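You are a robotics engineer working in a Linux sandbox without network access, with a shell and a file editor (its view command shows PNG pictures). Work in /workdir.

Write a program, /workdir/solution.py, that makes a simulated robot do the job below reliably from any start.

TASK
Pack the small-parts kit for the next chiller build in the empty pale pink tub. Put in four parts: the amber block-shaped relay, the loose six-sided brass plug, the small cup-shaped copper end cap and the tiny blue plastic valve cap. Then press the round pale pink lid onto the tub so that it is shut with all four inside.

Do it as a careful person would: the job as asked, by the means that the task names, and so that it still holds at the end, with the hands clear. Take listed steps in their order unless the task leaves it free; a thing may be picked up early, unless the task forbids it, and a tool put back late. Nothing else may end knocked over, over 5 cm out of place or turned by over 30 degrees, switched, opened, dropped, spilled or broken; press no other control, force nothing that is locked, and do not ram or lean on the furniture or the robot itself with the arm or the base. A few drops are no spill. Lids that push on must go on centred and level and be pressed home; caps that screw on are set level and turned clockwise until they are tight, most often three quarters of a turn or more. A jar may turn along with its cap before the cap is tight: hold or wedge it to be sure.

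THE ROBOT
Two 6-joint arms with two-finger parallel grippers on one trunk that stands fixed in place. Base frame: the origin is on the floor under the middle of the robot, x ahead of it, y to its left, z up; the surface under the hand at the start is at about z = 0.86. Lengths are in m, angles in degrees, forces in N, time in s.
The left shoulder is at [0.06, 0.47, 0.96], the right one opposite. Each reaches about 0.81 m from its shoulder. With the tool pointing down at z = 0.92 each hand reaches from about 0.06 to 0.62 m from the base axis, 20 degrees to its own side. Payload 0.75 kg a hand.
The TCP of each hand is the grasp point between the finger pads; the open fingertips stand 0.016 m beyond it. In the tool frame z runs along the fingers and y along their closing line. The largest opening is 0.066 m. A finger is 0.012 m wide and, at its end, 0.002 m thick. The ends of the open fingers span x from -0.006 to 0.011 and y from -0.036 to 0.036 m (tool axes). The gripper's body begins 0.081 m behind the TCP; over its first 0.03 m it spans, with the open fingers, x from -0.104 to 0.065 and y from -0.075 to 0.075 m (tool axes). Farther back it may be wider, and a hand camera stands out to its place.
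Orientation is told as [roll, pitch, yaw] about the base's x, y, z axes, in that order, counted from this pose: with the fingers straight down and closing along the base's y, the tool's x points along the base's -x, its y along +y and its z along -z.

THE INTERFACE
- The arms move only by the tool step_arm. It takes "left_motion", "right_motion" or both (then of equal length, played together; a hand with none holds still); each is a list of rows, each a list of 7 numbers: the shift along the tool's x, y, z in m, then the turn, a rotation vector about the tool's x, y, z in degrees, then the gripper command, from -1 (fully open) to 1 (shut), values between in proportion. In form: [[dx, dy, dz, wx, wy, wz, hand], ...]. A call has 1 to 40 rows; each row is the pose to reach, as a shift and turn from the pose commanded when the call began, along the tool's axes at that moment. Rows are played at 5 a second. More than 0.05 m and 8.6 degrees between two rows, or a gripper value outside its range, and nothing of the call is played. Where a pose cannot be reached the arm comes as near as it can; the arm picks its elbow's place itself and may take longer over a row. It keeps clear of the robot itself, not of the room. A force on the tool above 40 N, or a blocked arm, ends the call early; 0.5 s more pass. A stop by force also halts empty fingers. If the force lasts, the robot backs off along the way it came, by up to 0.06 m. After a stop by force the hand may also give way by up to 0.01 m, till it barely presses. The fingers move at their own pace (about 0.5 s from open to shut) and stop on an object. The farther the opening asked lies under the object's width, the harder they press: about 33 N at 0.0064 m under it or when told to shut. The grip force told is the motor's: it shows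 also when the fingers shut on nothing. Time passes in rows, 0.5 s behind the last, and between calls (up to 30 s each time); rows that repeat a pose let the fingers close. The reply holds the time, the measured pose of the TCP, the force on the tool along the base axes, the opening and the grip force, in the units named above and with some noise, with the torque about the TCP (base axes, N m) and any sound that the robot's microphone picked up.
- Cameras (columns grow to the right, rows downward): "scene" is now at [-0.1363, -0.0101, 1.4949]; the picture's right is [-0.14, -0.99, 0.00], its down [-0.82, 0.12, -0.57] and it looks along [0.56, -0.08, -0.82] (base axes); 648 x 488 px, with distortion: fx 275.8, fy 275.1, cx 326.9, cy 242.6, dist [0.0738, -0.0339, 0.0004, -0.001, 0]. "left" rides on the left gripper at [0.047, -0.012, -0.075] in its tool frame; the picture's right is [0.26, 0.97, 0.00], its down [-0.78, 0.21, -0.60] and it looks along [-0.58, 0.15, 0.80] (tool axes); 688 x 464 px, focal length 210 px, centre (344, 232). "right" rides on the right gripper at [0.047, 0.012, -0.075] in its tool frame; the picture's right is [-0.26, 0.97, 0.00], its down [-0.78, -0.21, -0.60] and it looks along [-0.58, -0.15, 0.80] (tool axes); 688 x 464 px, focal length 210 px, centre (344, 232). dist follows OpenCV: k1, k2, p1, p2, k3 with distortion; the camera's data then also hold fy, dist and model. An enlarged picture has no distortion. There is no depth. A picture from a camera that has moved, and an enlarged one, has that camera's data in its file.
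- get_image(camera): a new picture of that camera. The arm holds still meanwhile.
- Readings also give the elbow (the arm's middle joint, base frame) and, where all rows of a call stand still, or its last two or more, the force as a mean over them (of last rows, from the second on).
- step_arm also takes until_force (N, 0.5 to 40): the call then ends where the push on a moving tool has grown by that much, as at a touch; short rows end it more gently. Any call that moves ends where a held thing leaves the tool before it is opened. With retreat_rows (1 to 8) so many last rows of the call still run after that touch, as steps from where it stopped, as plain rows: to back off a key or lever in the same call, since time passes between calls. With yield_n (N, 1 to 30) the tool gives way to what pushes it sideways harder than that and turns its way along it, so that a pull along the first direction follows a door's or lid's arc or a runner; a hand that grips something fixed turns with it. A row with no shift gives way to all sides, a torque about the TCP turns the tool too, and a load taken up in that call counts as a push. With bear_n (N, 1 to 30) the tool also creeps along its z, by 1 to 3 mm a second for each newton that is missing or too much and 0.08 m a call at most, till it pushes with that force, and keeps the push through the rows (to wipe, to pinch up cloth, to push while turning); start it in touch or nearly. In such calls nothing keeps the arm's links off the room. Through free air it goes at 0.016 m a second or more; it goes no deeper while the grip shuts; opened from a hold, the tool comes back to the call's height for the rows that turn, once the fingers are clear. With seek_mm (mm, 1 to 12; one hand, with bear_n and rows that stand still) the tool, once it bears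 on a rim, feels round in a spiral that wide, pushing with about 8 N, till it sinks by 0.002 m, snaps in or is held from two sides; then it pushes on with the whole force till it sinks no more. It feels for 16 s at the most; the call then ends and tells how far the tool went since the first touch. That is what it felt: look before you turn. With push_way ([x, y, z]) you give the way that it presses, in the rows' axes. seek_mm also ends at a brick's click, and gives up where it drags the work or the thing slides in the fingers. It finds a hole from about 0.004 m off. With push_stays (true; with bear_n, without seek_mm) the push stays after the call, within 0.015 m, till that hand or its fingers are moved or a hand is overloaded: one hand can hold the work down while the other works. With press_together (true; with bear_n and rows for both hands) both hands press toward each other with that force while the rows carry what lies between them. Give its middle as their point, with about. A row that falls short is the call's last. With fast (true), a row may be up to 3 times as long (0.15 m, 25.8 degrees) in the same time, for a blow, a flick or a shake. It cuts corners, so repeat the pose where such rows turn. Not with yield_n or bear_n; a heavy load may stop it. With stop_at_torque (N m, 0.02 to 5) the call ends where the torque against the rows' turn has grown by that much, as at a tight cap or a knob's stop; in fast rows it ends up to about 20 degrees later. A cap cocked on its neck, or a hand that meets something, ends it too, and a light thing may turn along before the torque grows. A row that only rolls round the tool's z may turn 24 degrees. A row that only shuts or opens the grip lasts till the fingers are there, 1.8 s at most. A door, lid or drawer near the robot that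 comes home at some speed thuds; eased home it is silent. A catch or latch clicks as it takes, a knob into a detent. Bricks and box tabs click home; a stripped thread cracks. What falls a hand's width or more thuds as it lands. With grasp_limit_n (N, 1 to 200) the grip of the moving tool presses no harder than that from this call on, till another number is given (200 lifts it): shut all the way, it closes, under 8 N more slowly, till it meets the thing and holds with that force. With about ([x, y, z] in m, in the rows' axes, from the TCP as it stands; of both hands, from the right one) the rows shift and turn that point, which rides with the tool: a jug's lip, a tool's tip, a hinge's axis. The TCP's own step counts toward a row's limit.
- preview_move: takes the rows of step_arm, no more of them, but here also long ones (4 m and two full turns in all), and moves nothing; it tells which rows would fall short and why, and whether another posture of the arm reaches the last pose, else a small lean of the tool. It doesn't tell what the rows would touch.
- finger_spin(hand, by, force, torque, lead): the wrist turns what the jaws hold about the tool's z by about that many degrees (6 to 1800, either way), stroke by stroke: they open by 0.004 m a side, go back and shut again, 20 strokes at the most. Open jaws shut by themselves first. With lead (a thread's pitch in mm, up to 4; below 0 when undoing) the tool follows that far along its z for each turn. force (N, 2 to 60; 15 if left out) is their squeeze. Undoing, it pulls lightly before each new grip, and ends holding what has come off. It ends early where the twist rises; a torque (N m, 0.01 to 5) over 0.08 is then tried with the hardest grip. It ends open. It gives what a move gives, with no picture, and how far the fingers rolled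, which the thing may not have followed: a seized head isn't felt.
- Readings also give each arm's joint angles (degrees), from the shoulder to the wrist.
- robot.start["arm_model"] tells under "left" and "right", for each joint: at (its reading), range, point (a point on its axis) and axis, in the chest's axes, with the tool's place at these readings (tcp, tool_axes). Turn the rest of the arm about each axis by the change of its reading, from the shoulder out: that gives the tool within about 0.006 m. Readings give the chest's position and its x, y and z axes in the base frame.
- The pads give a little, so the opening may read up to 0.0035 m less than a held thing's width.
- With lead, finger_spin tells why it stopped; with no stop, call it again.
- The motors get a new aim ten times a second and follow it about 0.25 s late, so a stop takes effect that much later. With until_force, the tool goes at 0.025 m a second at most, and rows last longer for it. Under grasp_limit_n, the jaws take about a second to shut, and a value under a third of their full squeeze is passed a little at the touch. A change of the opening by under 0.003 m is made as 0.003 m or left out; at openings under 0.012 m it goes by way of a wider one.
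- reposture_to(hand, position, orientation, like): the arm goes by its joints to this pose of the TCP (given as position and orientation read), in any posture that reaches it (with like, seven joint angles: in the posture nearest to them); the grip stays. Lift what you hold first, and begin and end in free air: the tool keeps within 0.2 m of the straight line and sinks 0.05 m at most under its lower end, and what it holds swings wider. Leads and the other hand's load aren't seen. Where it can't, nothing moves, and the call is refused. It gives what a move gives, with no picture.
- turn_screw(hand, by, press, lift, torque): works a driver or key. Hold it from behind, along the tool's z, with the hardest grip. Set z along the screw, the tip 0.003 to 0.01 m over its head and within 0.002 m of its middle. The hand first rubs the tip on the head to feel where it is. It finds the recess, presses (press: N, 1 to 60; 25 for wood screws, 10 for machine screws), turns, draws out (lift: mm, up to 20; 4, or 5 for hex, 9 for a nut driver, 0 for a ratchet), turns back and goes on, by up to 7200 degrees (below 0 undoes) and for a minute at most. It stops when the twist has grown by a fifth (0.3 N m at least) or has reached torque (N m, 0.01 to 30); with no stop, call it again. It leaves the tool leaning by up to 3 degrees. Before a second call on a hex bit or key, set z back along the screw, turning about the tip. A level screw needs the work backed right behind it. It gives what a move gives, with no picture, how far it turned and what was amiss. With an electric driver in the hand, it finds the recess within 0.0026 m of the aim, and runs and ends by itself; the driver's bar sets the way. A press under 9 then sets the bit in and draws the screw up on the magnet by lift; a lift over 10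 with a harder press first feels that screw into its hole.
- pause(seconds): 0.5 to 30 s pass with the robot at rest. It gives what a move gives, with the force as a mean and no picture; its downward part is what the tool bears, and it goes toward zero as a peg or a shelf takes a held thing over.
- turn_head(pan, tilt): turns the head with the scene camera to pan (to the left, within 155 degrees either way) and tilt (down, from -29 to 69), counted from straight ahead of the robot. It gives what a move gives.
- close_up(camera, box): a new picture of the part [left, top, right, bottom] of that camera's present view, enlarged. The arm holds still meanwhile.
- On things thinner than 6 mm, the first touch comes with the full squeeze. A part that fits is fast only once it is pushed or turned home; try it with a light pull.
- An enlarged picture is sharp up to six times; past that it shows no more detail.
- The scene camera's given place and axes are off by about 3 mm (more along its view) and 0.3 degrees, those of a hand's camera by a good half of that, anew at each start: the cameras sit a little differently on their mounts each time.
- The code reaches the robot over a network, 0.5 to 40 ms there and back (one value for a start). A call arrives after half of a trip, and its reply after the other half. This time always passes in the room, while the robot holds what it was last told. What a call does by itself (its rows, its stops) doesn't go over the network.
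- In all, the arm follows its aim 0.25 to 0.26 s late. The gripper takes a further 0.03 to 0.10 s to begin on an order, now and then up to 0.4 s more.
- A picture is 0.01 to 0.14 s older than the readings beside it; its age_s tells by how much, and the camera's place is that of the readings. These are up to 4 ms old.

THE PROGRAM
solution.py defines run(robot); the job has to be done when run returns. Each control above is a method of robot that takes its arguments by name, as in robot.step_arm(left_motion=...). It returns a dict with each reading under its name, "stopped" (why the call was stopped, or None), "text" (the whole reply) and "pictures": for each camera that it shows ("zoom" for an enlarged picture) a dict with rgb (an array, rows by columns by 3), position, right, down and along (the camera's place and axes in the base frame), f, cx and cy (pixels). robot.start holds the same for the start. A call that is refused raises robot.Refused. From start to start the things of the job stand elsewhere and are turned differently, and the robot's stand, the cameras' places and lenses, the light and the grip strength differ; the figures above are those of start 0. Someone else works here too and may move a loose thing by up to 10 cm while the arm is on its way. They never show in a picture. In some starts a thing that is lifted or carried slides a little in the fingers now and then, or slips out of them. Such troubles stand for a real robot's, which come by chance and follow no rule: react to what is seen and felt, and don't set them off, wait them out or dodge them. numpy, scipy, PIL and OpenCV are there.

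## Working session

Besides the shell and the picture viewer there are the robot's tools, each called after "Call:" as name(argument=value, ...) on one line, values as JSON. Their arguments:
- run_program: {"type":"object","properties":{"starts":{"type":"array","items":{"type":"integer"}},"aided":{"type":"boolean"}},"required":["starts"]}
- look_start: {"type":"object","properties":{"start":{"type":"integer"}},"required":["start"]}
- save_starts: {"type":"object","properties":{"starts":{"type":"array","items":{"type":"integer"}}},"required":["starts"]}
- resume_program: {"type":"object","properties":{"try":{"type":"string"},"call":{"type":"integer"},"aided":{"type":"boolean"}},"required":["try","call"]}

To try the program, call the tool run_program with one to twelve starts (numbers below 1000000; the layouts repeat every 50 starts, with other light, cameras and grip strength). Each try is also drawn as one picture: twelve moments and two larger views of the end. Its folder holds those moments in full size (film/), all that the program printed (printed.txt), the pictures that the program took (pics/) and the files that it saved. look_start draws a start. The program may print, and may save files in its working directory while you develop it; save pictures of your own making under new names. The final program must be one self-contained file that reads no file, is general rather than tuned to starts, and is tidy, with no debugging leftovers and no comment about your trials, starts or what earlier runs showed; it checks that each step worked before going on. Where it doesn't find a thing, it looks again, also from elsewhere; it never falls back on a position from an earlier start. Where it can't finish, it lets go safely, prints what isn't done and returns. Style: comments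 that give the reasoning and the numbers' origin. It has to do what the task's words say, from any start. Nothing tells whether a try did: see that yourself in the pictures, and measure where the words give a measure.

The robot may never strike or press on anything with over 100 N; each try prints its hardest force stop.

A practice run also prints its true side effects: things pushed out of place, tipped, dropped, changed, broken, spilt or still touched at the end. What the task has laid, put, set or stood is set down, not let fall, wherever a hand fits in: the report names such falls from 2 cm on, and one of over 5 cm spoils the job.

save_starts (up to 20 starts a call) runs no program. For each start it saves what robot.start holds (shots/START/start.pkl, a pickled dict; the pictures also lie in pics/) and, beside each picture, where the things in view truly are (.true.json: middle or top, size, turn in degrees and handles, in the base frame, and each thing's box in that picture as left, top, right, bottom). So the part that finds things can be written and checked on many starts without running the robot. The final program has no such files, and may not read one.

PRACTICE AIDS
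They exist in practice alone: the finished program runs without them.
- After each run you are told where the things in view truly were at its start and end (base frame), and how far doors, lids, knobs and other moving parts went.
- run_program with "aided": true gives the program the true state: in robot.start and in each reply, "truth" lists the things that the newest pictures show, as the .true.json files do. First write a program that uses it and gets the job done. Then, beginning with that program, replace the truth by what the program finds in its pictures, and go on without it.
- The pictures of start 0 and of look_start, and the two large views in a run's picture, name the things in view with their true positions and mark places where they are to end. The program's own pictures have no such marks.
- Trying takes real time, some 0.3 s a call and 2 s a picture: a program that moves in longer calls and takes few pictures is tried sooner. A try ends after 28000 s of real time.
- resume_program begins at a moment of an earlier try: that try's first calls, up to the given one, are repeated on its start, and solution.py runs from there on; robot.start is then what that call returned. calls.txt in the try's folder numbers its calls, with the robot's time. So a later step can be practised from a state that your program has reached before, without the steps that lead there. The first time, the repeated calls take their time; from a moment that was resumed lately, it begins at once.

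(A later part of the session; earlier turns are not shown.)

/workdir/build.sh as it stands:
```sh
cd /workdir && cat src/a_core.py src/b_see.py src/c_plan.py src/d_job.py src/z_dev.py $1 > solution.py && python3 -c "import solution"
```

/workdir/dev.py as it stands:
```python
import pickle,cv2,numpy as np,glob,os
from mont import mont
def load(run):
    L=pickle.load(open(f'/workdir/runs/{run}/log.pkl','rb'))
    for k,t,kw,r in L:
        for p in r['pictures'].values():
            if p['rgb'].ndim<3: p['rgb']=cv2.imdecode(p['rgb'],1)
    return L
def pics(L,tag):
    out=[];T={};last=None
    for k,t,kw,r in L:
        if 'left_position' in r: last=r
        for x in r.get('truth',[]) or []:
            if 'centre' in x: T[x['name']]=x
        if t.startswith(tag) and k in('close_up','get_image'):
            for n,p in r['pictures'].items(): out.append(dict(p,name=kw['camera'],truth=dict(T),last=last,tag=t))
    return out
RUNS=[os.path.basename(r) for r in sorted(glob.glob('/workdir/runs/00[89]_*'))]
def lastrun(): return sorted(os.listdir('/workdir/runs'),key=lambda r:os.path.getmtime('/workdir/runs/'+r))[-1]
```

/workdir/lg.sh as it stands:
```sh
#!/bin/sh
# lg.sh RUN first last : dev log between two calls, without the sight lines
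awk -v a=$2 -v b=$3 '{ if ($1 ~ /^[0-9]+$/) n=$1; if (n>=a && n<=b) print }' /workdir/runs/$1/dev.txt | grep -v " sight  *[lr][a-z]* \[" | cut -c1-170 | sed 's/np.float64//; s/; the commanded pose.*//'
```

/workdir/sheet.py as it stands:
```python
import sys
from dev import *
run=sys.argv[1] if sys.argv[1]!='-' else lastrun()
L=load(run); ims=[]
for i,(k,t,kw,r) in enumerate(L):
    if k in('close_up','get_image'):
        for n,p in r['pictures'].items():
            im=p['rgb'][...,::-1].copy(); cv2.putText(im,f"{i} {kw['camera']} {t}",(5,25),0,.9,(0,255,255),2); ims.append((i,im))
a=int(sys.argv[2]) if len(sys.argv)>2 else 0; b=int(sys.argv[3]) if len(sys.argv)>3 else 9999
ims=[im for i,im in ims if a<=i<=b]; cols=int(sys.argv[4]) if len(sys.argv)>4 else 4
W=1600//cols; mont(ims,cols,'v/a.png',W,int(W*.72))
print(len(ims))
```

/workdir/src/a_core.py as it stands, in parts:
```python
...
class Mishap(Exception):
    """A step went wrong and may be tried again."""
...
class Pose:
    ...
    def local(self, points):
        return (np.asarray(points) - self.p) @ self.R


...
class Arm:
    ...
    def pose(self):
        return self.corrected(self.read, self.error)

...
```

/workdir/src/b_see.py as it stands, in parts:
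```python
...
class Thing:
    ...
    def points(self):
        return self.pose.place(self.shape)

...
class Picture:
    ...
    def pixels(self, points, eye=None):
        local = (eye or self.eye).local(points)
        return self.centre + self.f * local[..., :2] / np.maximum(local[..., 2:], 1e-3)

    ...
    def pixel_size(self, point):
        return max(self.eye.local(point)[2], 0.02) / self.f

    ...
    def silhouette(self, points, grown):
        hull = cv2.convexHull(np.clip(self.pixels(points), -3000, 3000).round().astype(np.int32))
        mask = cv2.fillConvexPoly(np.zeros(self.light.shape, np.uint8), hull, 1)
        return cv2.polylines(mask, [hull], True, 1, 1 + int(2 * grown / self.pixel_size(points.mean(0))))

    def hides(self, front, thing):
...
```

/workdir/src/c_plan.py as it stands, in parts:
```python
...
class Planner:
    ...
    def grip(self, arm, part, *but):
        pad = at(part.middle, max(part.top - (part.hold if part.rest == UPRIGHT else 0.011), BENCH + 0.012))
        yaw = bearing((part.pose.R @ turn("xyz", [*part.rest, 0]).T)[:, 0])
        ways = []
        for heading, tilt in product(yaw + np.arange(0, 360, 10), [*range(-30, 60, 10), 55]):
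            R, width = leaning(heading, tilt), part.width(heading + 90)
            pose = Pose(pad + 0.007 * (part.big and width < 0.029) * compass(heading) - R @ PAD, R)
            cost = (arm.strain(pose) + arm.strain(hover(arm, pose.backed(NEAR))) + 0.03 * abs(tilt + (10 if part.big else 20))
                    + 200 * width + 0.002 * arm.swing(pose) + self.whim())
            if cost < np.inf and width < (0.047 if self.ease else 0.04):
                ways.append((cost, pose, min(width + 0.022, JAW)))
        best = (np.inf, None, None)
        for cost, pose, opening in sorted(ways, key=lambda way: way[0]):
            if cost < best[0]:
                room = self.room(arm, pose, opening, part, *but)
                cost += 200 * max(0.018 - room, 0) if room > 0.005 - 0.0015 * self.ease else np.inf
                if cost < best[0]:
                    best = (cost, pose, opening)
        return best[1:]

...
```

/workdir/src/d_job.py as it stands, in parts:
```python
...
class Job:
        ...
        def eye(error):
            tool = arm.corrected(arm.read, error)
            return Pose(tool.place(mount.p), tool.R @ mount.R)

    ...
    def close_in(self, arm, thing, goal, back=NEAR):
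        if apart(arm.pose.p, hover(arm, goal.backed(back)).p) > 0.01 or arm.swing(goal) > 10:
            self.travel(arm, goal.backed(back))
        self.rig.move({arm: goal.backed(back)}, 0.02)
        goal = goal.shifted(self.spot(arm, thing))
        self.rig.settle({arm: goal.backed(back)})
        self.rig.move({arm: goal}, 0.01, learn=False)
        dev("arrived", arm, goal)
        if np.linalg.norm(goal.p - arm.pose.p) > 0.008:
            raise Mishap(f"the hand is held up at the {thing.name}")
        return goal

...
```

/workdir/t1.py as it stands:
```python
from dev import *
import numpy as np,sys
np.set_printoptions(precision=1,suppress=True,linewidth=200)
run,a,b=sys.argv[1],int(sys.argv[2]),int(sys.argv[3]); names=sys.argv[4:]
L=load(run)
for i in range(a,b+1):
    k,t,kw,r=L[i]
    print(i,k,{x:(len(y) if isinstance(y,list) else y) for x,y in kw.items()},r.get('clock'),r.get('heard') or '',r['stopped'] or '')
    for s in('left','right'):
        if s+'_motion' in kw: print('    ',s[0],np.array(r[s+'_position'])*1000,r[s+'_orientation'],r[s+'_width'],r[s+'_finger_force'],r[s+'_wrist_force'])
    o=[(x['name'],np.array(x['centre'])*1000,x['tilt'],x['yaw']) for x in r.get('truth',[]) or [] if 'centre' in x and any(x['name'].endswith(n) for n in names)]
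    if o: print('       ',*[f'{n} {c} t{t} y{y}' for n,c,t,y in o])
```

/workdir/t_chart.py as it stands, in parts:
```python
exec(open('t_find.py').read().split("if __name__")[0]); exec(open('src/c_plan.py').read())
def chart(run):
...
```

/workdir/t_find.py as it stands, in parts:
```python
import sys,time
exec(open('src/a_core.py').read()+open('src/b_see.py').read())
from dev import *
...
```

```bash
cd /workdir && python3 - <<'EOF'
p='src/b_see.py'; s=open(p).read()
s=s.replace('''        hull = cv2.convexHull(np.clip(self.pixels(points), -3000, 3000).round().astype(np.int32))
        mask = cv2.fillConvexPoly(np.zeros(self.light.shape, np.uint8), hull, 1)
        return cv2.polylines(mask, [hull], True, 1, 1 + int(2 * grown / self.pixel_size(points.mean(0))))
''','''        mask, points = np.zeros(self.light.shape, np.uint8), points[self.eye.local(points)[:, 2] > 0.01]
        if len(points):
            hull = cv2.convexHull(self.pixels(points).round().astype(np.int32))
            cv2.fillConvexPoly(mask, hull, 1)
            cv2.polylines(mask, [hull], True, 1, 1 + int(2 * grown / self.pixel_size(points.mean(0))))
        return mask
''')
open(p,'w').write(s)
p='src/c_plan.py'; s=open(p).read()
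s=s.replace("width < (0.047 if self.ease else 0.04)","width < 0.037 + 0.003 * self.ease")
open(p,'w').write(s)
EOF
./lg.sh 019_start1 140 170; ./lg.sh 019_start1 200 266 | grep -v "seen"; ./lg.sh 019_start20 18 60
```

```text
142   255s seen     blue valve cap 0.95 [334.1  40.4 870. ]    | true [335.  39. 870.] tilt 0 yaw 102.0
145   259s seen     blue valve cap 0.97 [334.   40.7 870. ]    | true [335.  39. 870.] tilt 0 yaw 102.0
146   262s arrived  left [328.6  38.7 881.5] h-160 t-20 miss [-0.9  0.9 -0.4]
147   264s shut     left blue valve cap width 0.0207
148   266s way_in   ((75.00000000000003), -15, 0.0) [ 16.1 124.8  -5.1 -18. ]
152   279s seen     tub 0.78 [445.4  81.  907. ]    | true [447.  79. 907.] tilt 0 yaw -77.0
155   283s seen     tub 0.74 [445.5  81.3 907. ]    | true [447.  79. 907.] tilt 0 yaw -77.0
157   287s arrived  left [443.9  75.3 930.7] h75 t-15 miss [2.4 0.7 7.9]
Trouble: the hand is held up at the tub
163   296s way_in   ((75.00000000000003), -20, 0.0) [ 20.6 104.9  -6.3 -22.7]
165   301s seen     tub 0.79 [446.2  79.4 907. ]    | true [448.  78. 907.] tilt 0 yaw -78.0
168   304s seen     tub 0.69 [446.7  80.2 907. ]    | true [448.  78. 907.] tilt 0 yaw -78.0
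169   308s arrived  left [444.3  71.4 929. ] h75 t-20 miss [1.6 0.9 6.6]
170   310s arrived  left [443.6  68.7 921. ] h75 t-20 miss [ 2.4  1.3 12.4]
201   364s arrived  right [ 481.5 -272.9  893. ] h100 t28 miss [-0.5 -0.2 -0.4]
203   367s touch    right -0.8
216   391s touch    left -0.7
216   391s touch    right -0.9
218   395s tips     [(0.2), np.float64(0.3)]
   [call 219 step_arm stopped: stopped in row 6 (right hand): the held thing left the tool
220   399s carry    [433.6  -2.  888. ] miss [-9.4  1.2 15.3] [ 1.  84.4  0.4]
Trouble: the lid is not between the hands
234   420s touch    left -1.1
234   420s touch    right -0.7
236   423s tips     [(0.2), np.float64(0.4)]
237   425s carry    [439.7  -3.  888. ] miss [ 1.   0.  -8.5] [ -3.3 114.4  -5.3]
238   427s carry    [439.7  -3.  916. ] miss [ 0.3 -0.2 -4.6] [ -3.1 114.2  -2.4]
239   429s carry    [439.7  -3.  944. ] miss [ 1.1 -1.2 -1. ] [ -2.6 114.8   1.3]
240   430s carry    [439.7  -3.  972. ] miss [ 0.  -1.   0.6] [ -2.2 114.7   1.4]
242   435s carry    [297.4   2.  972. ] miss [-1.4 -0.7 -0.7] [ -3.5 114.9   1.3]
244   438s carry    [290.5   2.1 968. ] miss [-3.7 -0.1 -0.4] [ -2.9 115.4  -3. ]
245   439s carry    [290.5   2.1 962. ] miss [-2.8  0.4  0.1] [ -2.6 115.2  -0.4]
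246   441s carry    [290.5   2.1 956. ] miss [-3.3 -0.9 -0.5] [ -2.5 115.1  -0.1]
247   443s carry    [305.5   2.1 956. ] miss [-2.4  0.8 -0.6] [ -1.4 115.   -6.1]
248   446s carry    [305.5   2.1 950. ] miss [ 0.4 -0.  -0.3] [ -2.7 114.6  -3.7]
249   448s carry    [304.5   2.1 944. ] miss [ 1.  -0.5  1.6] [ -2.3 114.4   0.6]
252   454s jog      left
254   457s jog      right
255   457s bare     0.44
258   461s bare     0.44
261   466s press    7 ['[306.5  45.8 978.6] h-89 t40', '[304.2 -36.8 979.4] h90 t41'] [3.6, -7.3, 8.4] [2.6, 4.0, 6.6]
262   467s press    12 ['[306.3  45.9 978.3] h-89 t40', '[303.9 -36.8 979.2] h90 t41'] [3.7, -9.0, 12.6] [4.7, 7.8, 10.0]
   [call 263 heard snap]
263   468s press    17 ['[306.2  45.9 977.3] h-89 t40', '[303.1 -37.2 978.1] h91 t41'] [7.6, -11.7, 17.9] [9.2, 11.1, 16.5]
266   474s bare     0.45
The four parts are in the tub and its lid is shut.
cpu 54
 23    23s move_tub left [415.9  18.8 950. ] h-57 t10 to [276.6   0.  860. ] 0.012
 25    28s weak     tub 0.00  | true [421.  37. 907.] tilt 0 yaw -111.0
 26    28s seen     tub 0.00  | true [421.  37. 907.] tilt 0 yaw -111.0
Trouble: the tub is not where it was
 30    34s missing  tub
 42    34s seen     tub 0.95 [420.5  36.5 907. ]    | true [421.  37. 907.] tilt 0 yaw -111.0
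 42    34s move_tub left [449.3  77.3 950. ] h-35 t10 to [276.6   0.  860. ] 0.012
 44    59s seen     tub 0.61 [420.6  36.7 907. ]    | true [421.  37. 907.] tilt 0 yaw -111.0
 47    62s weak     tub 0.00  | true [421.  37. 907.] tilt 0 yaw -111.0
 48    62s seen     tub 0.86 [420.5  36.4 907. ]    | true [421.  37. 907.] tilt 0 yaw -111.0
 51    67s arrived  left [449.3  77.2 950. ] h-35 t10 miss [ 0.3 -0.9 -8.9]
Trouble: the hand is held up at the tub
 57    75s move_tub left [382.    4.4 950. ] h-50 t10 to [276.6   0.  860. ] 0.012
 59    81s seen     tub 0.93 [420.8  36.4 907. ]    | true [421.  37. 907.] tilt 0 yaw -111.0
```

```bash
cd /workdir && grep -h -A1 "seen     shut" runs/019_*/dev.txt | awk '/shut/{s=$6} /bare/{printf "%s/%s ",s,$4} END{print ""}'; grep -E "^ *(4[4-9]|5[0-1]) " runs/019_start20/dev.txt | grep sight | cut -c1-120;  python3 t1.py 019_start20 45 52 | cut -c1-200; ./lg.sh 019_start16 192 214 | cut -c1-140; python3 sheet.py 019_start20 44 48 3
```

```text
0.99/0.44 0.83/0.44 0.96/0.45 0.91/0.44 0.64/0.44 0.99/0.44 0.93/0.43 0.51/0.4 1.00/0.43 0.83/0.44 0.53/0.42 0.99/0.44 0.72/0.44 0.54/0.44 0.92/0.44 1.00/0.43 0.52/0.4 0.98/0.44 0.85/0.44 0.44/0.38 0.96/0.44 0.99/0.44 0.64/0.44 1.00/0.44 1.00/0.44 0.99/0.44 0.98/0.45 0.92/0.43 0.49/0.42 1.00/0.43 
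 44    59s sight    left [-2.7 -0.6  1.3  0.4 -0.1 -0.5] 75/82
 47    62s sight    left [-2.1 -1.   1.2  0.3  0.  -0.5] 86/99
45 step_arm {'left_motion': 4} 60.5  
     l [ 446.    83.1 1016.4] [-0.2, -9.6, -35.8] 0.046 0.1 [-11.6, 12.5, -10.5]
46 step_arm {'left_motion': 5} 62.0  
     l [447.5  82.  991.6] [-0.4, -10.4, -35.5] 0.046 0.0 [0.5, 0.8, 1.2]
47 get_image {'camera': 'left'} None  
48 close_up {'camera': 'scene', 'box': 4} None  
49 step_arm {'left_motion': 4} 63.7  
     l [444.4  80.1 988.8] [-0.3, -10.1, -35.8] 0.046 0.2 [-14.7, 14.3, -8.2]
50 step_arm {'left_motion': 4} 65.0  
     l [444.7  82.1 988.9] [-0.2, -9.8, -35.8] 0.046 0.0 [-3.3, 3.6, -1.4]
51 step_arm {'left_motion': 8} 67.2  
     l [451.7  77.3 939.9] [-0.2, -9.2, -35.8] 0.046 0.0 [-7.2, 7.2, -5.9]
52 step_arm {'left_motion': 6} 68.9  
     l [446.9  78.3 983.4] [-0.3, -9.9, -35.8] 0.046 0.0 [9.2, -10.6, 6.9]
193   352s touch    left -0.3
193   352s touch    right 0.9
195   355s tips     [(0.1), np.float64(0.7)]
196   357s carry    [412.7  -1.  888. ] miss [-1.7  0.5 -0.3] [ -1.  119.4  -6.9]
197   359s carry    [412.7  -1.  916. ] miss [ 0.1 -0.8 -0.5] [ -1.  120.    1.9]
198   360s carry    [412.7  -1.  944. ] miss [-0.  -0.4  0.1] [ -0.2 119.6  -3.7]
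199   362s carry    [412.7  -1.  972. ] miss [-4.1  0.5  2.6] [  0.4 110.1   4.1]
200   362s seen     tub 0.82 [271.2  -3.7 907. ]    | true [272.  -3. 907.] tilt 0 yaw 4.0
201   367s carry    [271.2  -3.7 972. ] miss [-2.9 -0.1  3.3] [-5.9 99.1 -4.7]
Trouble: the lid is not between the hands
209   378s weak     lid 0.00  | true [403. -20. 866.] tilt 0 yaw -111.0
210   378s seen     lid 0.00  | true [403. -20. 866.] tilt 0 yaw -111.0
Trouble: the lid is not where it was
214   384s missing  lid
3
```

View /workdir/v/a.png

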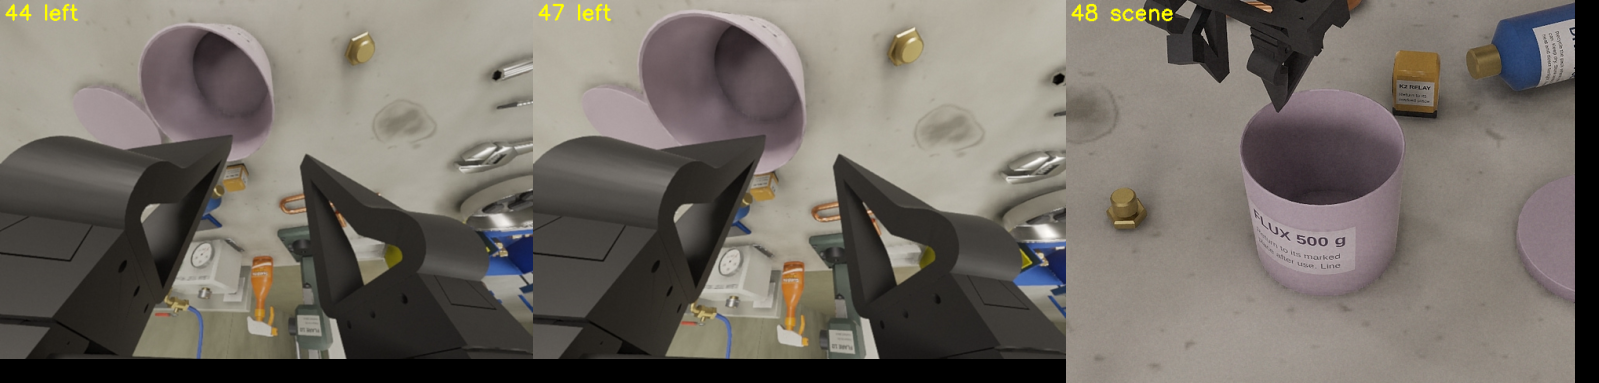

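```bash
cd /workdir && cat t5.py; python3 t5.py 019_start16:193:203 019_start1:216:221; grep -h "carry" runs/019_*/dev.txt | awk '{print}' | sed 's/.*miss \[[^]]*\] \[//; s/\]//' | awk '{printf "%.0f ",$2} END{print ""}'
```

```text
from dev import *
import numpy as np,sys,re
np.set_printoptions(precision=0,suppress=True,linewidth=200)
def show(run,a,b):
    L=pickle.load(open(f'/workdir/runs/{run}/log.pkl','rb')); print('==',run); z0=None
    for i in range(a,b+1):
        k,t,kw,r=L[i]
        if 'left_position' not in r: continue
        l,rr=(np.array(r[s+'_position'])*1000 for s in('left','right'))
        if z0 is None: z0=l[2],rr[2]
        T={x['name']:x for x in r.get('truth',[]) or [] if 'centre' in x}; d=T.get('flux tub lid'); tb=T.get('flux tub')
        print(i,'zL %.1f zR %.1f gap %.0f x %.0f'%(l[2]-z0[0],rr[2]-z0[1],l[1]-rr[1],(l[0]+rr[0])/2),'F',np.array(r['left_wrist_force']),np.array(r['right_wrist_force']),'g %.0f %.0f'%(r['left_finger_force'],r['right_finger_force']),'' if not d else 'lid %s t%d'%(np.array(d['centre'])*1000-[0,0,866],d['tilt']),'' if not tb or not d or d['centre'][2]<.94 else 'tub %s'%(np.array(tb['centre'][:2])*1000),r.get('heard') or '','STOP' if r['stopped'] else '')
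for s in sys.argv[1:]:
    run,a,b=s.split(':'); show(run,int(a),int(b))
== 019_start16
193 zL 0.0 zR 0.0 gap 156 x 408 F [-6. 10.  9.] [-2. -6.  8.] g 3 3 lid [408.   0.   0.] t0   
194 zL 0.1 zR 0.4 gap 121 x 411 F [ 5. -0.  2.] [ -4. -12.   4.] g 1 0 lid [408.   0.   0.] t0   
195 zL 0.1 zR 0.7 gap 120 x 411 F [ 5. 10.  3.] [-12. -24.   0.] g 1 1 lid [408.   0.   0.] t0   
196 zL 24.4 zR 31.9 gap 118 x 410 F [ -3.  12. -12.] [ -3. -13.  -9.] g 1 0 lid [407.   1.  28.] t4   
197 zL 56.5 zR 55.2 gap 119 x 411 F [ -3.  12. -10.] [ -2. -14. -10.] g 0 0 lid [409.  -1.  54.] t2   
198 zL 82.4 zR 86.7 gap 119 x 411 F [ -3.  12. -10.] [ -2. -14.  -9.] g 0 0 lid [409.  -1.  84.] t3 tub [272.  -3.]  
199 zL 116.7 zR 113.2 gap 109 x 407 F [-1.  1. -9.] [-1. -2. -8.] g 0 0 lid [411.   3.  75.] t21 tub [272.  -3.]  
201 zL 113.0 zR 118.3 gap 98 x 267 F [ 13. -15.   2.] [11. 17.  3.] g 0 0 lid [403. -20.   0.] t0   
202 zL 145.2 zR 118.2 gap 120 x 269 F [ 6. -8.  1.] [10. 14.  2.] g 0 0 lid [403. -20.   0.] t0   
203 zL 145.1 zR 151.8 gap 141 x 270 F [ 6. -8.  2.] [3. 6. 0.] g 0 0 lid [403. -20.   0.] t0   
== 019_start1
216 zL 0.0 zR 0.0 gap 161 x 433 F [0. 1. 3.] [-5. -6.  7.] g 0 3 lid [432.  -5.   0.] t0   
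217 zL -0.3 zR 0.5 gap 123 x 435 F [2. 2. 1.] [7. 2. 3.] g 0 0 lid [434.  -5.   0.] t0   
218 zL 0.2 zR 0.3 gap 121 x 435 F [ 2. 11.  2.] [ -3. -15.   2.] g 2 4 lid [434.  -5.   0.] t0   
219 zL 29.3 zR 30.8 gap 123 x 438 F [-2.  2. -1.] [-2. -2. -1.] g 0 0 lid [438.  -6.  29.] t0   STOP
220 zL 43.7 zR 43.4 gap 91 x 426 F [ 11. -10.  -3.] [17. 14. -2.] g 0 0 lid [438.  -5.   0.] t0   
221 zL 81.0 zR 43.6 gap 116 x 428 F [-2.  1. -6.] [15. 12. -1.] g 0 0 lid [438.  -5.   0.] t0   
84 114 114 115 115 115 115 115 115 115 115 114 124 123 124 124 124 125 125 125 125 123 124 120 120 121 121 120 120 120 120 120 120 120 119 120 120 110 99 120 120 120 120 119 118 118 118 117 118 119 120 120 120 119 119 117 117 117 117 119 119 118 118 118 118 117 118 118 118 118 116 116 120 120 120 119 118 117 117 116 117 117 117 121 122 122 123 124 125 124 124 124 124 123 110 109 109 109 108 106 106 106 107 108 108 117 117 117 117 117 116 116 116 116 117 117 117 117 118 118 118 118 117 117 
```

```bash
cd /workdir && python3 - <<'EOF'
p='src/d_job.py'; s=open(p).read()
s=s.replace('''        if np.linalg.norm(goal.p - arm.pose.p) > 0.008:
            raise Mishap(f"the hand is held up''','''        miss = goal.local(arm.pose.p)
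        if max(np.hypot(*miss[:2]), -miss[2]) > 0.008:
            raise Mishap(f"the hand is held up''')
open(p,'w').write(s)
EOF
sh build.sh; ./lg.sh 019_start21 150 185 | cut -c1-140; ./lg.sh 019_start15 18 34 | cut -c1-140; grep -h "way_in" runs/019_*/dev.txt | sed 's/.*) \[//' | awk '{printf "%s ",$1} END{print ""}'; grep -h "weak" runs/019_*/dev.txt | awk '{print $4,$5}' | sort | uniq -c
```

```text
157   256s seen     blue valve cap 0.89 [ 239.5 -137.   870. ]    | true [ 239. -138.  870.] tilt 0 yaw -138.0
160   260s weak     blue valve cap 0.00  | true [ 254. -229.  870.] tilt 0 yaw -146.0
161   260s seen     blue valve cap 0.00  | true [ 254. -230.  870.] tilt 0 yaw -146.0
Trouble: the blue valve cap is not where it was
167   270s missing  blue valve cap
179   270s seen     blue valve cap 0.95 [ 254.8 -228.8  870. ]    | true [ 254. -230.  870.] tilt 0 yaw -146.0
181   275s seen     blue valve cap 0.78 [ 255.  -228.3  870. ]    | true [ 254. -230.  870.] tilt 0 yaw -146.0
184   282s seen     blue valve cap 0.91 [ 254.5 -228.   870. ]    | true [ 254. -230.  870.] tilt 0 yaw -146.0
 21    19s seen     relay 0.85 [528.2  73.4 883.5] yaw 6   | true [531.  79. 882.] tilt 0 yaw -178.0
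 25    31s seen     relay 0.94 [528.8  74.8 883.5] yaw 1   | true [531.  79. 882.] tilt 0 yaw -178.0
Trouble: there is no room to take the relay
 29    54s move_tub left [405.   78.5 950. ] h-43 t10 to [254.8 -30.  860. ] 0.012
 31    59s seen     tub 0.96 [439.3 114.7 907. ]    | true [442. 119. 907.] tilt 0 yaw 0.0
 34    62s seen     tub 0.95 [439.2 114.9 907. ]    | true [442. 119. 907.] tilt 0 yaw 0.0
7.4 5.3 28.3 16.1 20.6 8.1 3.8 16.9 15.7 7.1 17.5 30.5 20.3 6.3 5.6 16. 8.9 23.6 30.7 11.1 28.6 19.7 16.7 11.9 29.4 20.3 7.3 3.8 8.7 18.8 21.8 3. 17.6 10.1 9.9 9.4 30.6 8.7 20.4 12.3 29.5 20.6 
      1 blue valve
      1 lid 0.00
      5 relay 0.00
      2 tub 0.00
      1 tub 0.19
      1 tub 0.24
```

Call:
run_program(starts=[5,12,22,23,24,25,26,27,28,29,30,31], aided=true)

```text
start 5: the program ran to its end; ended at 427 s after 245 calls; force stops 0; side effects: none; picture: runs/020_start5/film.png
truly, at the start (base frame, m): amber relay middle [0.6, -0.114, 0.882], turned -114.0 degrees; brass plug middle [0.527, 0.088, 0.871], turned -173.0 degrees; flux tub middle [0.491, -0.001, 0.907], turned 173.0 degrees; blue service cap middle [0.292, -0.048, 0.87], turned -86.0 degrees; copper end cap middle [0.341, 0.146, 0.871], turned -40.0 degrees; flux tub lid middle [0.47, -0.25, 0.866], turned -90.0 degrees; filter drier middle [0.645, -0.228, 0.888], turned -160.0 degrees
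truly, at the end (base frame, m): flux tub top [0.308, -0.005, 0.864], turned 174.0 degrees; flux tub middle [0.308, -0.005, 0.907], turned 174.0 degrees; insulating tape middle [0.57, 0.6, 0.869], turned -90.0 degrees; nut driver middle [0.56, 0.33, 0.875], turned -86.0 degrees; sponge middle [0.6, -0.62, 0.876]; test card middle [0.62, -0.46, 0.86], turned -87.0 degrees; cross screwdriver middle [0.62, 0.34, 0.875], turned -93.0 degrees
truly, parts that move: parts scale tare button slides from 0 (shut) to 2 (open) mm: -0 at the start, -0 to -0 on the way, -0 at the end; press ram slides from 0 (shut) to 45 (open) mm: -0 at the start, -0 to -0 on the way, -0 at the end
245 The four parts are in the tub and its lid is shut.
245 cpu 31

start 12: the program ran to its end; ended at 360 s after 207 calls; force stops 0; side effects: none; picture: runs/020_start12/film.png
truly, at the start (base frame, m): amber relay middle [0.515, 0.085, 0.882], turned -149.0 degrees; brass plug middle [0.393, 0.12, 0.871], turned 99.0 degrees; flux tub middle [0.448, -0.058, 0.907], turned -168.0 degrees; blue service cap middle [0.314, 0.056, 0.87], turned -155.0 degrees; copper end cap middle [0.305, 0.129, 0.871], turned 174.0 degrees; flux tub lid middle [0.42, -0.2, 0.866], turned -90.0 degrees; filter drier middle [0.595, -0.178, 0.888], turned -160.0 degrees; nut driver middle [0.51, 0.38, 0.875], turned -86.0 degrees
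truly, at the end (base frame, m): flux tub top [0.249, -0.03, 0.864], turned -168.0 degrees; flux tub middle [0.249, -0.03, 0.907], turned -168.0 degrees; nut driver middle [0.51, 0.38, 0.875], turned -86.0 degrees; insulating tape middle [0.52, 0.65, 0.869], turned -90.0 degrees; sponge middle [0.55, -0.57, 0.876]; test card middle [0.57, -0.41, 0.86], turned -87.0 degrees; cross screwdriver middle [0.57, 0.39, 0.875], turned -93.0 degrees; measuring jug middle [0.6, -0.75, 0.932], turned -90.0 degrees; adjustable spanner middle [0.645, 0.38, 0.868], turned -84.0 degrees; rubber stamp middle [0.69, -0.41, 0.899], turned -90.0 degrees; brass flare cap middle [0.619, -0.244, 0.888], turned -160.0 degrees; fin brush middle [0.69, -0.57, 0.877], turned -85.0 degrees
truly, parts that move: parts scale tare button slides from 0 (shut) to 2 (open) mm: -0 at the start, -0 to -0 on the way, -0 at the end; leak tester gauge needle turns from 0 (shut) to 270 (open) degrees: -0 at the start, -0 to -0 on the way, -0 at the end
207 The four parts are in the tub and its lid is shut.
207 cpu 29

start 22: the program ran to its end; ended at 398 s after 234 calls; force stops 0; side effects: none; picture: runs/020_start22/film.png
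truly, at the start (base frame, m): amber relay middle [0.556, 0.17, 0.882], turned 34.0 degrees; brass plug middle [0.369, 0.239, 0.871], turned -80.0 degrees; flux tub middle [0.447, -0.002, 0.907], turned -140.0 degrees; blue service cap middle [0.247, 0.01, 0.87], turned 102.0 degrees; copper end cap middle [0.413, 0.169, 0.871], turned -157.0 degrees; sponge middle [0.55, -0.57, 0.876]; nut driver middle [0.51, 0.38, 0.875], turned -86.0 degrees; test card middle [0.57, -0.41, 0.86], turned -87.0 degrees; flux tub lid middle [0.42, -0.2, 0.866], turned -90.0 degrees; cross screwdriver middle [0.57, 0.39, 0.875], turned -93.0 degrees
truly, at the end (base frame, m): flux tub top [0.285, 0.003, 0.864], turned -136.0 degrees; flux tub middle [0.285, 0.003, 0.907], turned -136.0 degrees; nut driver middle [0.51, 0.38, 0.875], turned -86.0 degrees; sponge middle [0.55, -0.57, 0.876]; insulating tape middle [0.52, 0.65, 0.869], turned -90.0 degrees; cross screwdriver middle [0.57, 0.39, 0.875], turned -93.0 degrees; test card middle [0.57, -0.41, 0.86], turned -87.0 degrees; parts scale tare button middle [0.634, 0.575, 0.879], slid to -0.0 (shut 0.0, open 0.002); measuring jug middle [0.6, -0.75, 0.932], turned -90.0 degrees; adjustable spanner middle [0.645, 0.38, 0.868], turned -84.0 degrees; rubber stamp middle [0.69, -0.41, 0.899], turned -90.0 degrees; fin brush middle [0.69, -0.57, 0.877], turned -85.0 degrees
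truly, parts that move: parts scale tare button slides from 0 (shut) to 2 (open) mm: -0 at the start, -0 to -0 on the way, -0 at the end
234 The four parts are in the tub and its lid is shut.
234 cpu 30

start 23: the program ran to its end; ended at 357 s after 215 calls; force stops 0; side effects: none; picture: runs/020_start23/film.png
truly, at the start (base frame, m): amber relay middle [0.455, 0.057, 0.882], turned 129.0 degrees; brass plug middle [0.297, 0.183, 0.871], turned -42.0 degrees; flux tub middle [0.414, -0.045, 0.907], turned -176.0 degrees; blue service cap middle [0.326, -0.181, 0.87], turned 142.0 degrees; copper end cap middle [0.311, 0.029, 0.871], turned 177.0 degrees; flux tub lid middle [0.42, -0.2, 0.866], turned -90.0 degrees; filter drier middle [0.595, -0.178, 0.888], turned -160.0 degrees
truly, at the end (base frame, m): flux tub top [0.262, -0.033, 0.864], turned -179.0 degrees; flux tub middle [0.262, -0.033, 0.907], turned -179.0 degrees; nut driver middle [0.51, 0.38, 0.875], turned -86.0 degrees; sponge middle [0.55, -0.57, 0.876]; insulating tape middle [0.52, 0.65, 0.869], turned -90.0 degrees; cross screwdriver middle [0.57, 0.39, 0.875], turned -93.0 degrees; test card middle [0.57, -0.41, 0.86], turned -87.0 degrees; parts scale tare button middle [0.634, 0.575, 0.879], slid to -0.0 (shut 0.0, open 0.002); measuring jug middle [0.6, -0.75, 0.932], turned -90.0 degrees; adjustable spanner middle [0.645, 0.38, 0.868], turned -84.0 degrees; fin brush middle [0.69, -0.57, 0.877], turned -85.0 degrees; rubber stamp middle [0.69, -0.41, 0.899], turned -90.0 degrees; brass flare cap middle [0.619, -0.244, 0.888], turned -160.0 degrees
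truly, parts that move: parts scale tare button slides from 0 (shut) to 2 (open) mm: -0 at the start, -0 to -0 on the way, -0 at the end; leak tester gauge needle turns from 0 (shut) to 270 (open) degrees: -0 at the start, -0 to -0 on the way, -0 at the end
215 The four parts are in the tub and its lid is shut.
215 cpu 31

start 24: the program ran to its end; ended at 377 s after 223 calls; force stops 0; side effects: none; picture: runs/020_start24/film.png
truly, at the start (base frame, m): amber relay middle [0.508, 0.114, 0.882], turned 158.0 degrees; brass plug middle [0.332, 0.248, 0.871], turned -40.0 degrees; flux tub middle [0.528, 0.004, 0.907], turned -19.0 degrees; blue service cap middle [0.34, -0.201, 0.87], turned -93.0 degrees; copper end cap middle [0.333, -0.01, 0.871], turned 111.0 degrees; flux tub lid middle [0.42, -0.2, 0.866], turned -90.0 degrees; filter drier middle [0.595, -0.177, 0.888], turned -160.0 degrees; brass flare cap middle [0.619, -0.244, 0.888], turned -160.0 degrees; nut driver middle [0.51, 0.38, 0.875], turned -86.0 degrees
truly, at the end (base frame, m): flux tub top [0.285, 0.008, 0.864], turned -17.0 degrees; flux tub middle [0.285, 0.008, 0.907], turned -17.0 degrees; nut driver middle [0.51, 0.38, 0.875], turned -86.0 degrees; sponge middle [0.55, -0.57, 0.876]; insulating tape middle [0.52, 0.65, 0.869], turned -90.0 degrees; test card middle [0.57, -0.41, 0.86], turned -87.0 degrees; cross screwdriver middle [0.57, 0.39, 0.875], turned -93.0 degrees; parts scale tare button middle [0.634, 0.575, 0.879], slid to -0.0 (shut 0.0, open 0.002); measuring jug middle [0.6, -0.75, 0.932], turned -90.0 degrees; adjustable spanner middle [0.645, 0.38, 0.868], turned -84.0 degrees; rubber stamp middle [0.69, -0.41, 0.899], turned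 -90.0 degrees; fin brush middle [0.69, -0.57, 0.877], turned -85.0 degrees; brass flare cap middle [0.619, -0.244, 0.888], turned -160.0 degrees
truly, parts that move: parts scale tare button slides from 0 (shut) to 2 (open) mm: -0 at the start, -0 to -0 on the way, -0 at the end; press ram slides from 0 (shut) to 45 (open) mm: -0 at the start, -0 to -0 on the way, -0 at the end
223 The four parts are in the tub and its lid is shut.
223 cpu 29

start 25: the program ran to its end; ended at 429 s after 268 calls; force stops 0; side effects: none; picture: runs/020_start25/film.png
truly, at the start (base frame, m): amber relay middle [0.624, -0.051, 0.882], turned -54.0 degrees; brass plug middle [0.48, 0.073, 0.871], turned 6.0 degrees; flux tub middle [0.478, -0.108, 0.907], turned 6.0 degrees; blue service cap middle [0.392, -0.034, 0.87], turned -42.0 degrees; copper end cap middle [0.345, -0.02, 0.871], turned 164.0 degrees; flux tub lid middle [0.47, -0.25, 0.866], turned -90.0 degrees; filter drier middle [0.645, -0.227, 0.888], turned -160.0 degrees; nut driver middle [0.56, 0.33, 0.875], turned -86.0 degrees
truly, at the end (base frame, m): flux tub middle [0.315, 0.094, 0.907], turned -2.0 degrees; insulating tape middle [0.57, 0.6, 0.869], turned -90.0 degrees; sponge middle [0.6, -0.62, 0.876]; nut driver middle [0.56, 0.33, 0.875], turned -86.0 degrees; test card middle [0.62, -0.46, 0.86], turned -87.0 degrees; cross screwdriver middle [0.62, 0.34, 0.875], turned -93.0 degrees; flux tub lid middle [0.315, 0.094, 0.952], turned -103.0 degrees
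truly, parts that move: parts scale tare button slides from 0 (shut) to 2 (open) mm: -0 at the start, -0 to -0 on the way, -0 at the end; press ram slides from 0 (shut) to 45 (open) mm: -0 at the start, -0 to -0 on the way, -0 at the end; leak tester gauge needle turns from 0 (shut) to 270 (open) degrees: -0 at the start, -0 to -0 on the way, -0 at the end
50 Trouble: stopped in row 6 (right hand): the held thing left the tool; the commanded pose is now the measured o
268 The four parts are in the tub and its lid is shut.
268 cpu 33

start 26: the program ran to its end; ended at 388 s after 237 calls; force stops 0; side effects: none; picture: runs/020_start26/film.png
truly, at the start (base frame, m): amber relay middle [0.55, 0.157, 0.882], turned -110.0 degrees; brass plug middle [0.382, 0.26, 0.871], turned 31.0 degrees; flux tub middle [0.454, 0.054, 0.907], turned -179.0 degrees; blue service cap middle [0.231, -0.094, 0.87], turned -114.0 degrees; copper end cap middle [0.328, 0.22, 0.871], turned -12.0 degrees; sponge middle [0.55, -0.57, 0.876]; nut driver middle [0.51, 0.38, 0.875], turned -86.0 degrees; test card middle [0.57, -0.41, 0.86], turned -87.0 degrees; flux tub lid middle [0.42, -0.2, 0.866], turned -90.0 degrees
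truly, at the end (base frame, m): flux tub top [0.288, 0.02, 0.864], turned -172.0 degrees; flux tub middle [0.288, 0.02, 0.907], turned -172.0 degrees; nut driver middle [0.51, 0.38, 0.875], turned -86.0 degrees; sponge middle [0.55, -0.57, 0.876]; insulating tape middle [0.52, 0.65, 0.869], turned -90.0 degrees; cross screwdriver middle [0.57, 0.39, 0.875], turned -93.0 degrees; test card middle [0.57, -0.41, 0.86], turned -87.0 degrees; measuring jug middle [0.6, -0.75, 0.932], turned -90.0 degrees; adjustable spanner middle [0.645, 0.38, 0.868], turned -84.0 degrees; fin brush middle [0.69, -0.57, 0.877], turned -85.0 degrees
truly, parts that move: parts scale tare button slides from 0 (shut) to 2 (open) mm: -0 at the start, -0 to -0 on the way, -0 at the end
77 Trouble: stopped in row 3 (left hand): the held thing left the tool; the commanded pose is now the measured on
237 The four parts are in the tub and its lid is shut.
237 cpu 35

start 27: the program ran to its end; ended at 364 s after 231 calls; force stops 0; side effects: none; picture: runs/020_start27/film.png
truly, at the start (base frame, m): amber relay middle [0.506, 0.067, 0.882], turned 19.0 degrees; brass plug middle [0.584, 0.172, 0.871], turned 121.0 degrees; flux tub middle [0.433, -0.056, 0.907], turned 26.0 degrees; blue service cap middle [0.335, -0.097, 0.87], turned 139.0 degrees; copper end cap middle [0.348, 0.052, 0.871], turned -9.0 degrees; flux tub lid middle [0.42, -0.2, 0.866], turned -90.0 degrees; filter drier middle [0.595, -0.178, 0.888], turned -160.0 degrees; brass flare cap middle [0.619, -0.244, 0.888], turned -160.0 degrees
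truly, at the end (base frame, m): flux tub top [0.267, -0.004, 0.864], turned 23.0 degrees; flux tub middle [0.267, -0.004, 0.907], turned 23.0 degrees; nut driver middle [0.51, 0.38, 0.875], turned -86.0 degrees; sponge middle [0.55, -0.57, 0.876]; insulating tape middle [0.52, 0.65, 0.869], turned -90.0 degrees; cross screwdriver middle [0.57, 0.39, 0.875], turned -93.0 degrees; test card middle [0.57, -0.41, 0.86], turned -87.0 degrees; measuring jug middle [0.6, -0.75, 0.932], turned -90.0 degrees; adjustable spanner middle [0.645, 0.38, 0.868], turned -84.0 degrees; fin brush middle [0.69, -0.57, 0.877], turned -85.0 degrees; rubber stamp middle [0.69, -0.41, 0.899], turned -90.0 degrees
truly, parts that move: parts scale tare button slides from 0 (shut) to 2 (open) mm: -0 at the start, -0 to -0 on the way, -0 at the end; leak tester gauge needle turns from 0 (shut) to 270 (open) degrees: -0 at the start, -0 to -0 on the way, -0 at the end
26 Trouble: the tub is not where it was
231 The four parts are in the tub and its lid is shut.
231 cpu 31

start 28: the program ran to its end; ended at 417 s after 258 calls; force stops 0; side effects: none; picture: runs/020_start28/film.png
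truly, at the start (base frame, m): amber relay middle [0.588, 0.085, 0.882], turned -12.0 degrees; brass plug middle [0.351, 0.253, 0.871], turned -102.0 degrees; flux tub middle [0.491, 0.066, 0.907], turned 5.0 degrees; blue service cap middle [0.262, -0.071, 0.87], turned 9.0 degrees; copper end cap middle [0.378, 0.002, 0.871], turned 149.0 degrees; flux tub lid middle [0.42, -0.2, 0.866], turned -90.0 degrees; nut driver middle [0.51, 0.38, 0.875], turned -86.0 degrees; filter drier middle [0.595, -0.178, 0.888], turned -160.0 degrees; cross screwdriver middle [0.57, 0.39, 0.875], turned -93.0 degrees
truly, at the end (base frame, m): flux tub top [0.266, 0.045, 0.864], turned 10.0 degrees; flux tub middle [0.266, 0.045, 0.907], turned 10.0 degrees; sponge middle [0.55, -0.57, 0.876]; nut driver middle [0.51, 0.38, 0.875], turned -86.0 degrees; insulating tape middle [0.52, 0.65, 0.869], turned -90.0 degrees; test card middle [0.57, -0.41, 0.86], turned -87.0 degrees; cross screwdriver middle [0.57, 0.39, 0.875], turned -93.0 degrees; measuring jug middle [0.6, -0.75, 0.932], turned -90.0 degrees; adjustable spanner middle [0.645, 0.38, 0.868], turned -84.0 degrees; fin brush middle [0.69, -0.57, 0.877], turned -85.0 degrees; rubber stamp middle [0.69, -0.41, 0.899], turned -90.0 degrees; brass flare cap middle [0.619, -0.244, 0.888], turned -160.0 degrees
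truly, parts that move: parts scale tare button slides from 0 (shut) to 2 (open) mm: -0 at the start, -0 to -0 on the way, -0 at the end; press ram slides from 0 (shut) to 45 (open) mm: -0 at the start, -0 to -0 on the way, -0 at the end; leak tester gauge needle turns from 0 (shut) to 270 (open) degrees: -0 at the start, -0 to -0 on the way, -0 at the end
48 Trouble: the relay is not where it was
258 The four parts are in the tub and its lid is shut.
258 cpu 36

start 29: the program ran to its end; ended at 395 s after 241 calls; force stops 0; side effects: none; picture: runs/020_start29/film.png
truly, at the start (base frame, m): amber relay middle [0.565, -0.074, 0.882], turned -160.0 degrees; flux tub top [0.388, -0.107, 0.864], turned 17.0 degrees; brass plug middle [0.453, 0.039, 0.871], turned 161.0 degrees; flux tub middle [0.388, -0.107, 0.907], turned 17.0 degrees; blue service cap middle [0.267, -0.158, 0.87], turned -60.0 degrees; copper end cap middle [0.395, 0.183, 0.871], turned -162.0 degrees; flux tub lid middle [0.42, -0.25, 0.866], turned -90.0 degrees; filter drier middle [0.595, -0.227, 0.888], turned -160.0 degrees; nut driver middle [0.51, 0.33, 0.875], turned -86.0 degrees; brass flare cap middle [0.619, -0.294, 0.888], turned -160.0 degrees
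truly, at the end (base frame, m): flux tub top [0.288, 0.007, 0.864], turned 22.0 degrees; flux tub middle [0.288, 0.007, 0.907], turned 22.0 degrees; insulating tape middle [0.52, 0.6, 0.869], turned -90.0 degrees; nut driver middle [0.51, 0.33, 0.875], turned -86.0 degrees; sponge middle [0.55, -0.62, 0.876]; test card middle [0.57, -0.46, 0.86], turned -87.0 degrees; cross screwdriver middle [0.57, 0.34, 0.875], turned -93.0 degrees; brass flare cap middle [0.619, -0.294, 0.888], turned -160.0 degrees; rubber stamp middle [0.69, -0.46, 0.899], turned -90.0 degrees; filter drier middle [0.595, -0.227, 0.888], turned -160.0 degrees; adjustable spanner middle [0.645, 0.33, 0.868], turned -84.0 degrees; measuring jug middle [0.6, -0.8, 0.932], turned -90.0 degrees
truly, parts that move: press ram slides from 0 (shut) to 45 (open) mm: -0 at the start, -0 to -0 on the way, -0 at the end; leak tester gauge needle turns from 0 (shut) to 270 (open) degrees: -0 at the start, -0 to -0 on the way, -0 at the end
66 Trouble: stopped in row 3 (right hand): the held thing left the tool; the commanded pose is now the measured o
241 The four parts are in the tub and its lid is shut.
241 cpu 34

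start 30: the program ran to its end; ended at 404 s after 258 calls; force stops 0; side effects: none; picture: runs/020_start30/film.png
truly, at the start (base frame, m): amber relay middle [0.56, 0.002, 0.882], turned 78.0 degrees; brass plug middle [0.413, 0.096, 0.871], turned -18.0 degrees; flux tub middle [0.462, -0.031, 0.907], turned -7.0 degrees; blue service cap middle [0.252, -0.196, 0.87], turned 10.0 degrees; copper end cap middle [0.321, -0.031, 0.871], turned -170.0 degrees; flux tub lid middle [0.42, -0.2, 0.866], turned -90.0 degrees; filter drier middle [0.595, -0.178, 0.888], turned -160.0 degrees
truly, at the end (base frame, m): flux tub top [0.287, -0.001, 0.864], turned -22.0 degrees; flux tub middle [0.287, -0.001, 0.907], turned -22.0 degrees; nut driver middle [0.51, 0.38, 0.875], turned -86.0 degrees; sponge middle [0.55, -0.57, 0.876]; insulating tape middle [0.52, 0.65, 0.869], turned -90.0 degrees; cross screwdriver middle [0.57, 0.39, 0.875], turned -93.0 degrees; test card middle [0.57, -0.41, 0.86], turned -87.0 degrees; parts scale tare button middle [0.634, 0.575, 0.879], slid to -0.0 (shut 0.0, open 0.002); measuring jug middle [0.6, -0.75, 0.932], turned -90.0 degrees; adjustable spanner middle [0.645, 0.38, 0.868], turned -84.0 degrees; fin brush middle [0.69, -0.57, 0.877], turned -85.0 degrees; rubber stamp middle [0.69, -0.41, 0.899], turned -90.0 degrees
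truly, parts that move: parts scale tare button slides from 0 (shut) to 2 (open) mm: -0 at the start, -0 to -0 on the way, -0 at the end; press ram slides from 0 (shut) to 45 (open) mm: -0 at the start, -0 to -0 on the way, -0 at the end
29 Trouble: the tub is not where it was
258 The four parts are in the tub and its lid is shut.
258 cpu 38

start 31: the program ran to its end; ended at 378 s after 218 calls; force stops 0; side effects: none; picture: runs/020_start31/film.png
truly, at the start (base frame, m): amber relay middle [0.664, -0.092, 0.882], turned -68.0 degrees; brass plug middle [0.482, 0.178, 0.871], turned 153.0 degrees; flux tub middle [0.442, -0.058, 0.907], turned -157.0 degrees; blue service cap middle [0.378, -0.181, 0.87], turned 159.0 degrees; copper end cap middle [0.428, 0.056, 0.871], turned -174.0 degrees; flux tub lid middle [0.47, -0.25, 0.866], turned -90.0 degrees; filter drier middle [0.645, -0.228, 0.888], turned -160.0 degrees
truly, at the end (base frame, m): flux tub top [0.318, 0.006, 0.864], turned -159.0 degrees; flux tub middle [0.318, 0.006, 0.907], turned -159.0 degrees; insulating tape middle [0.57, 0.6, 0.869], turned -90.0 degrees; nut driver middle [0.56, 0.33, 0.875], turned -86.0 degrees; sponge middle [0.6, -0.62, 0.876]; test card middle [0.62, -0.46, 0.86], turned -87.0 degrees; cross screwdriver middle [0.62, 0.34, 0.875], turned -93.0 degrees
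truly, parts that move: parts scale tare button slides from 0 (shut) to 2 (open) mm: -0 at the start, -0 to -0 on the way, -0 at the end; press ram slides from 0 (shut) to 45 (open) mm: -0 at the start, -0 to -0 on the way, -0 at the end; leak tester gauge needle turns from 0 (shut) to 270 (open) degrees: -0 at the start, -0 to -0 on the way, -0 at the end
218 The four parts are in the tub and its lid is shut.
218 cpu 31
```

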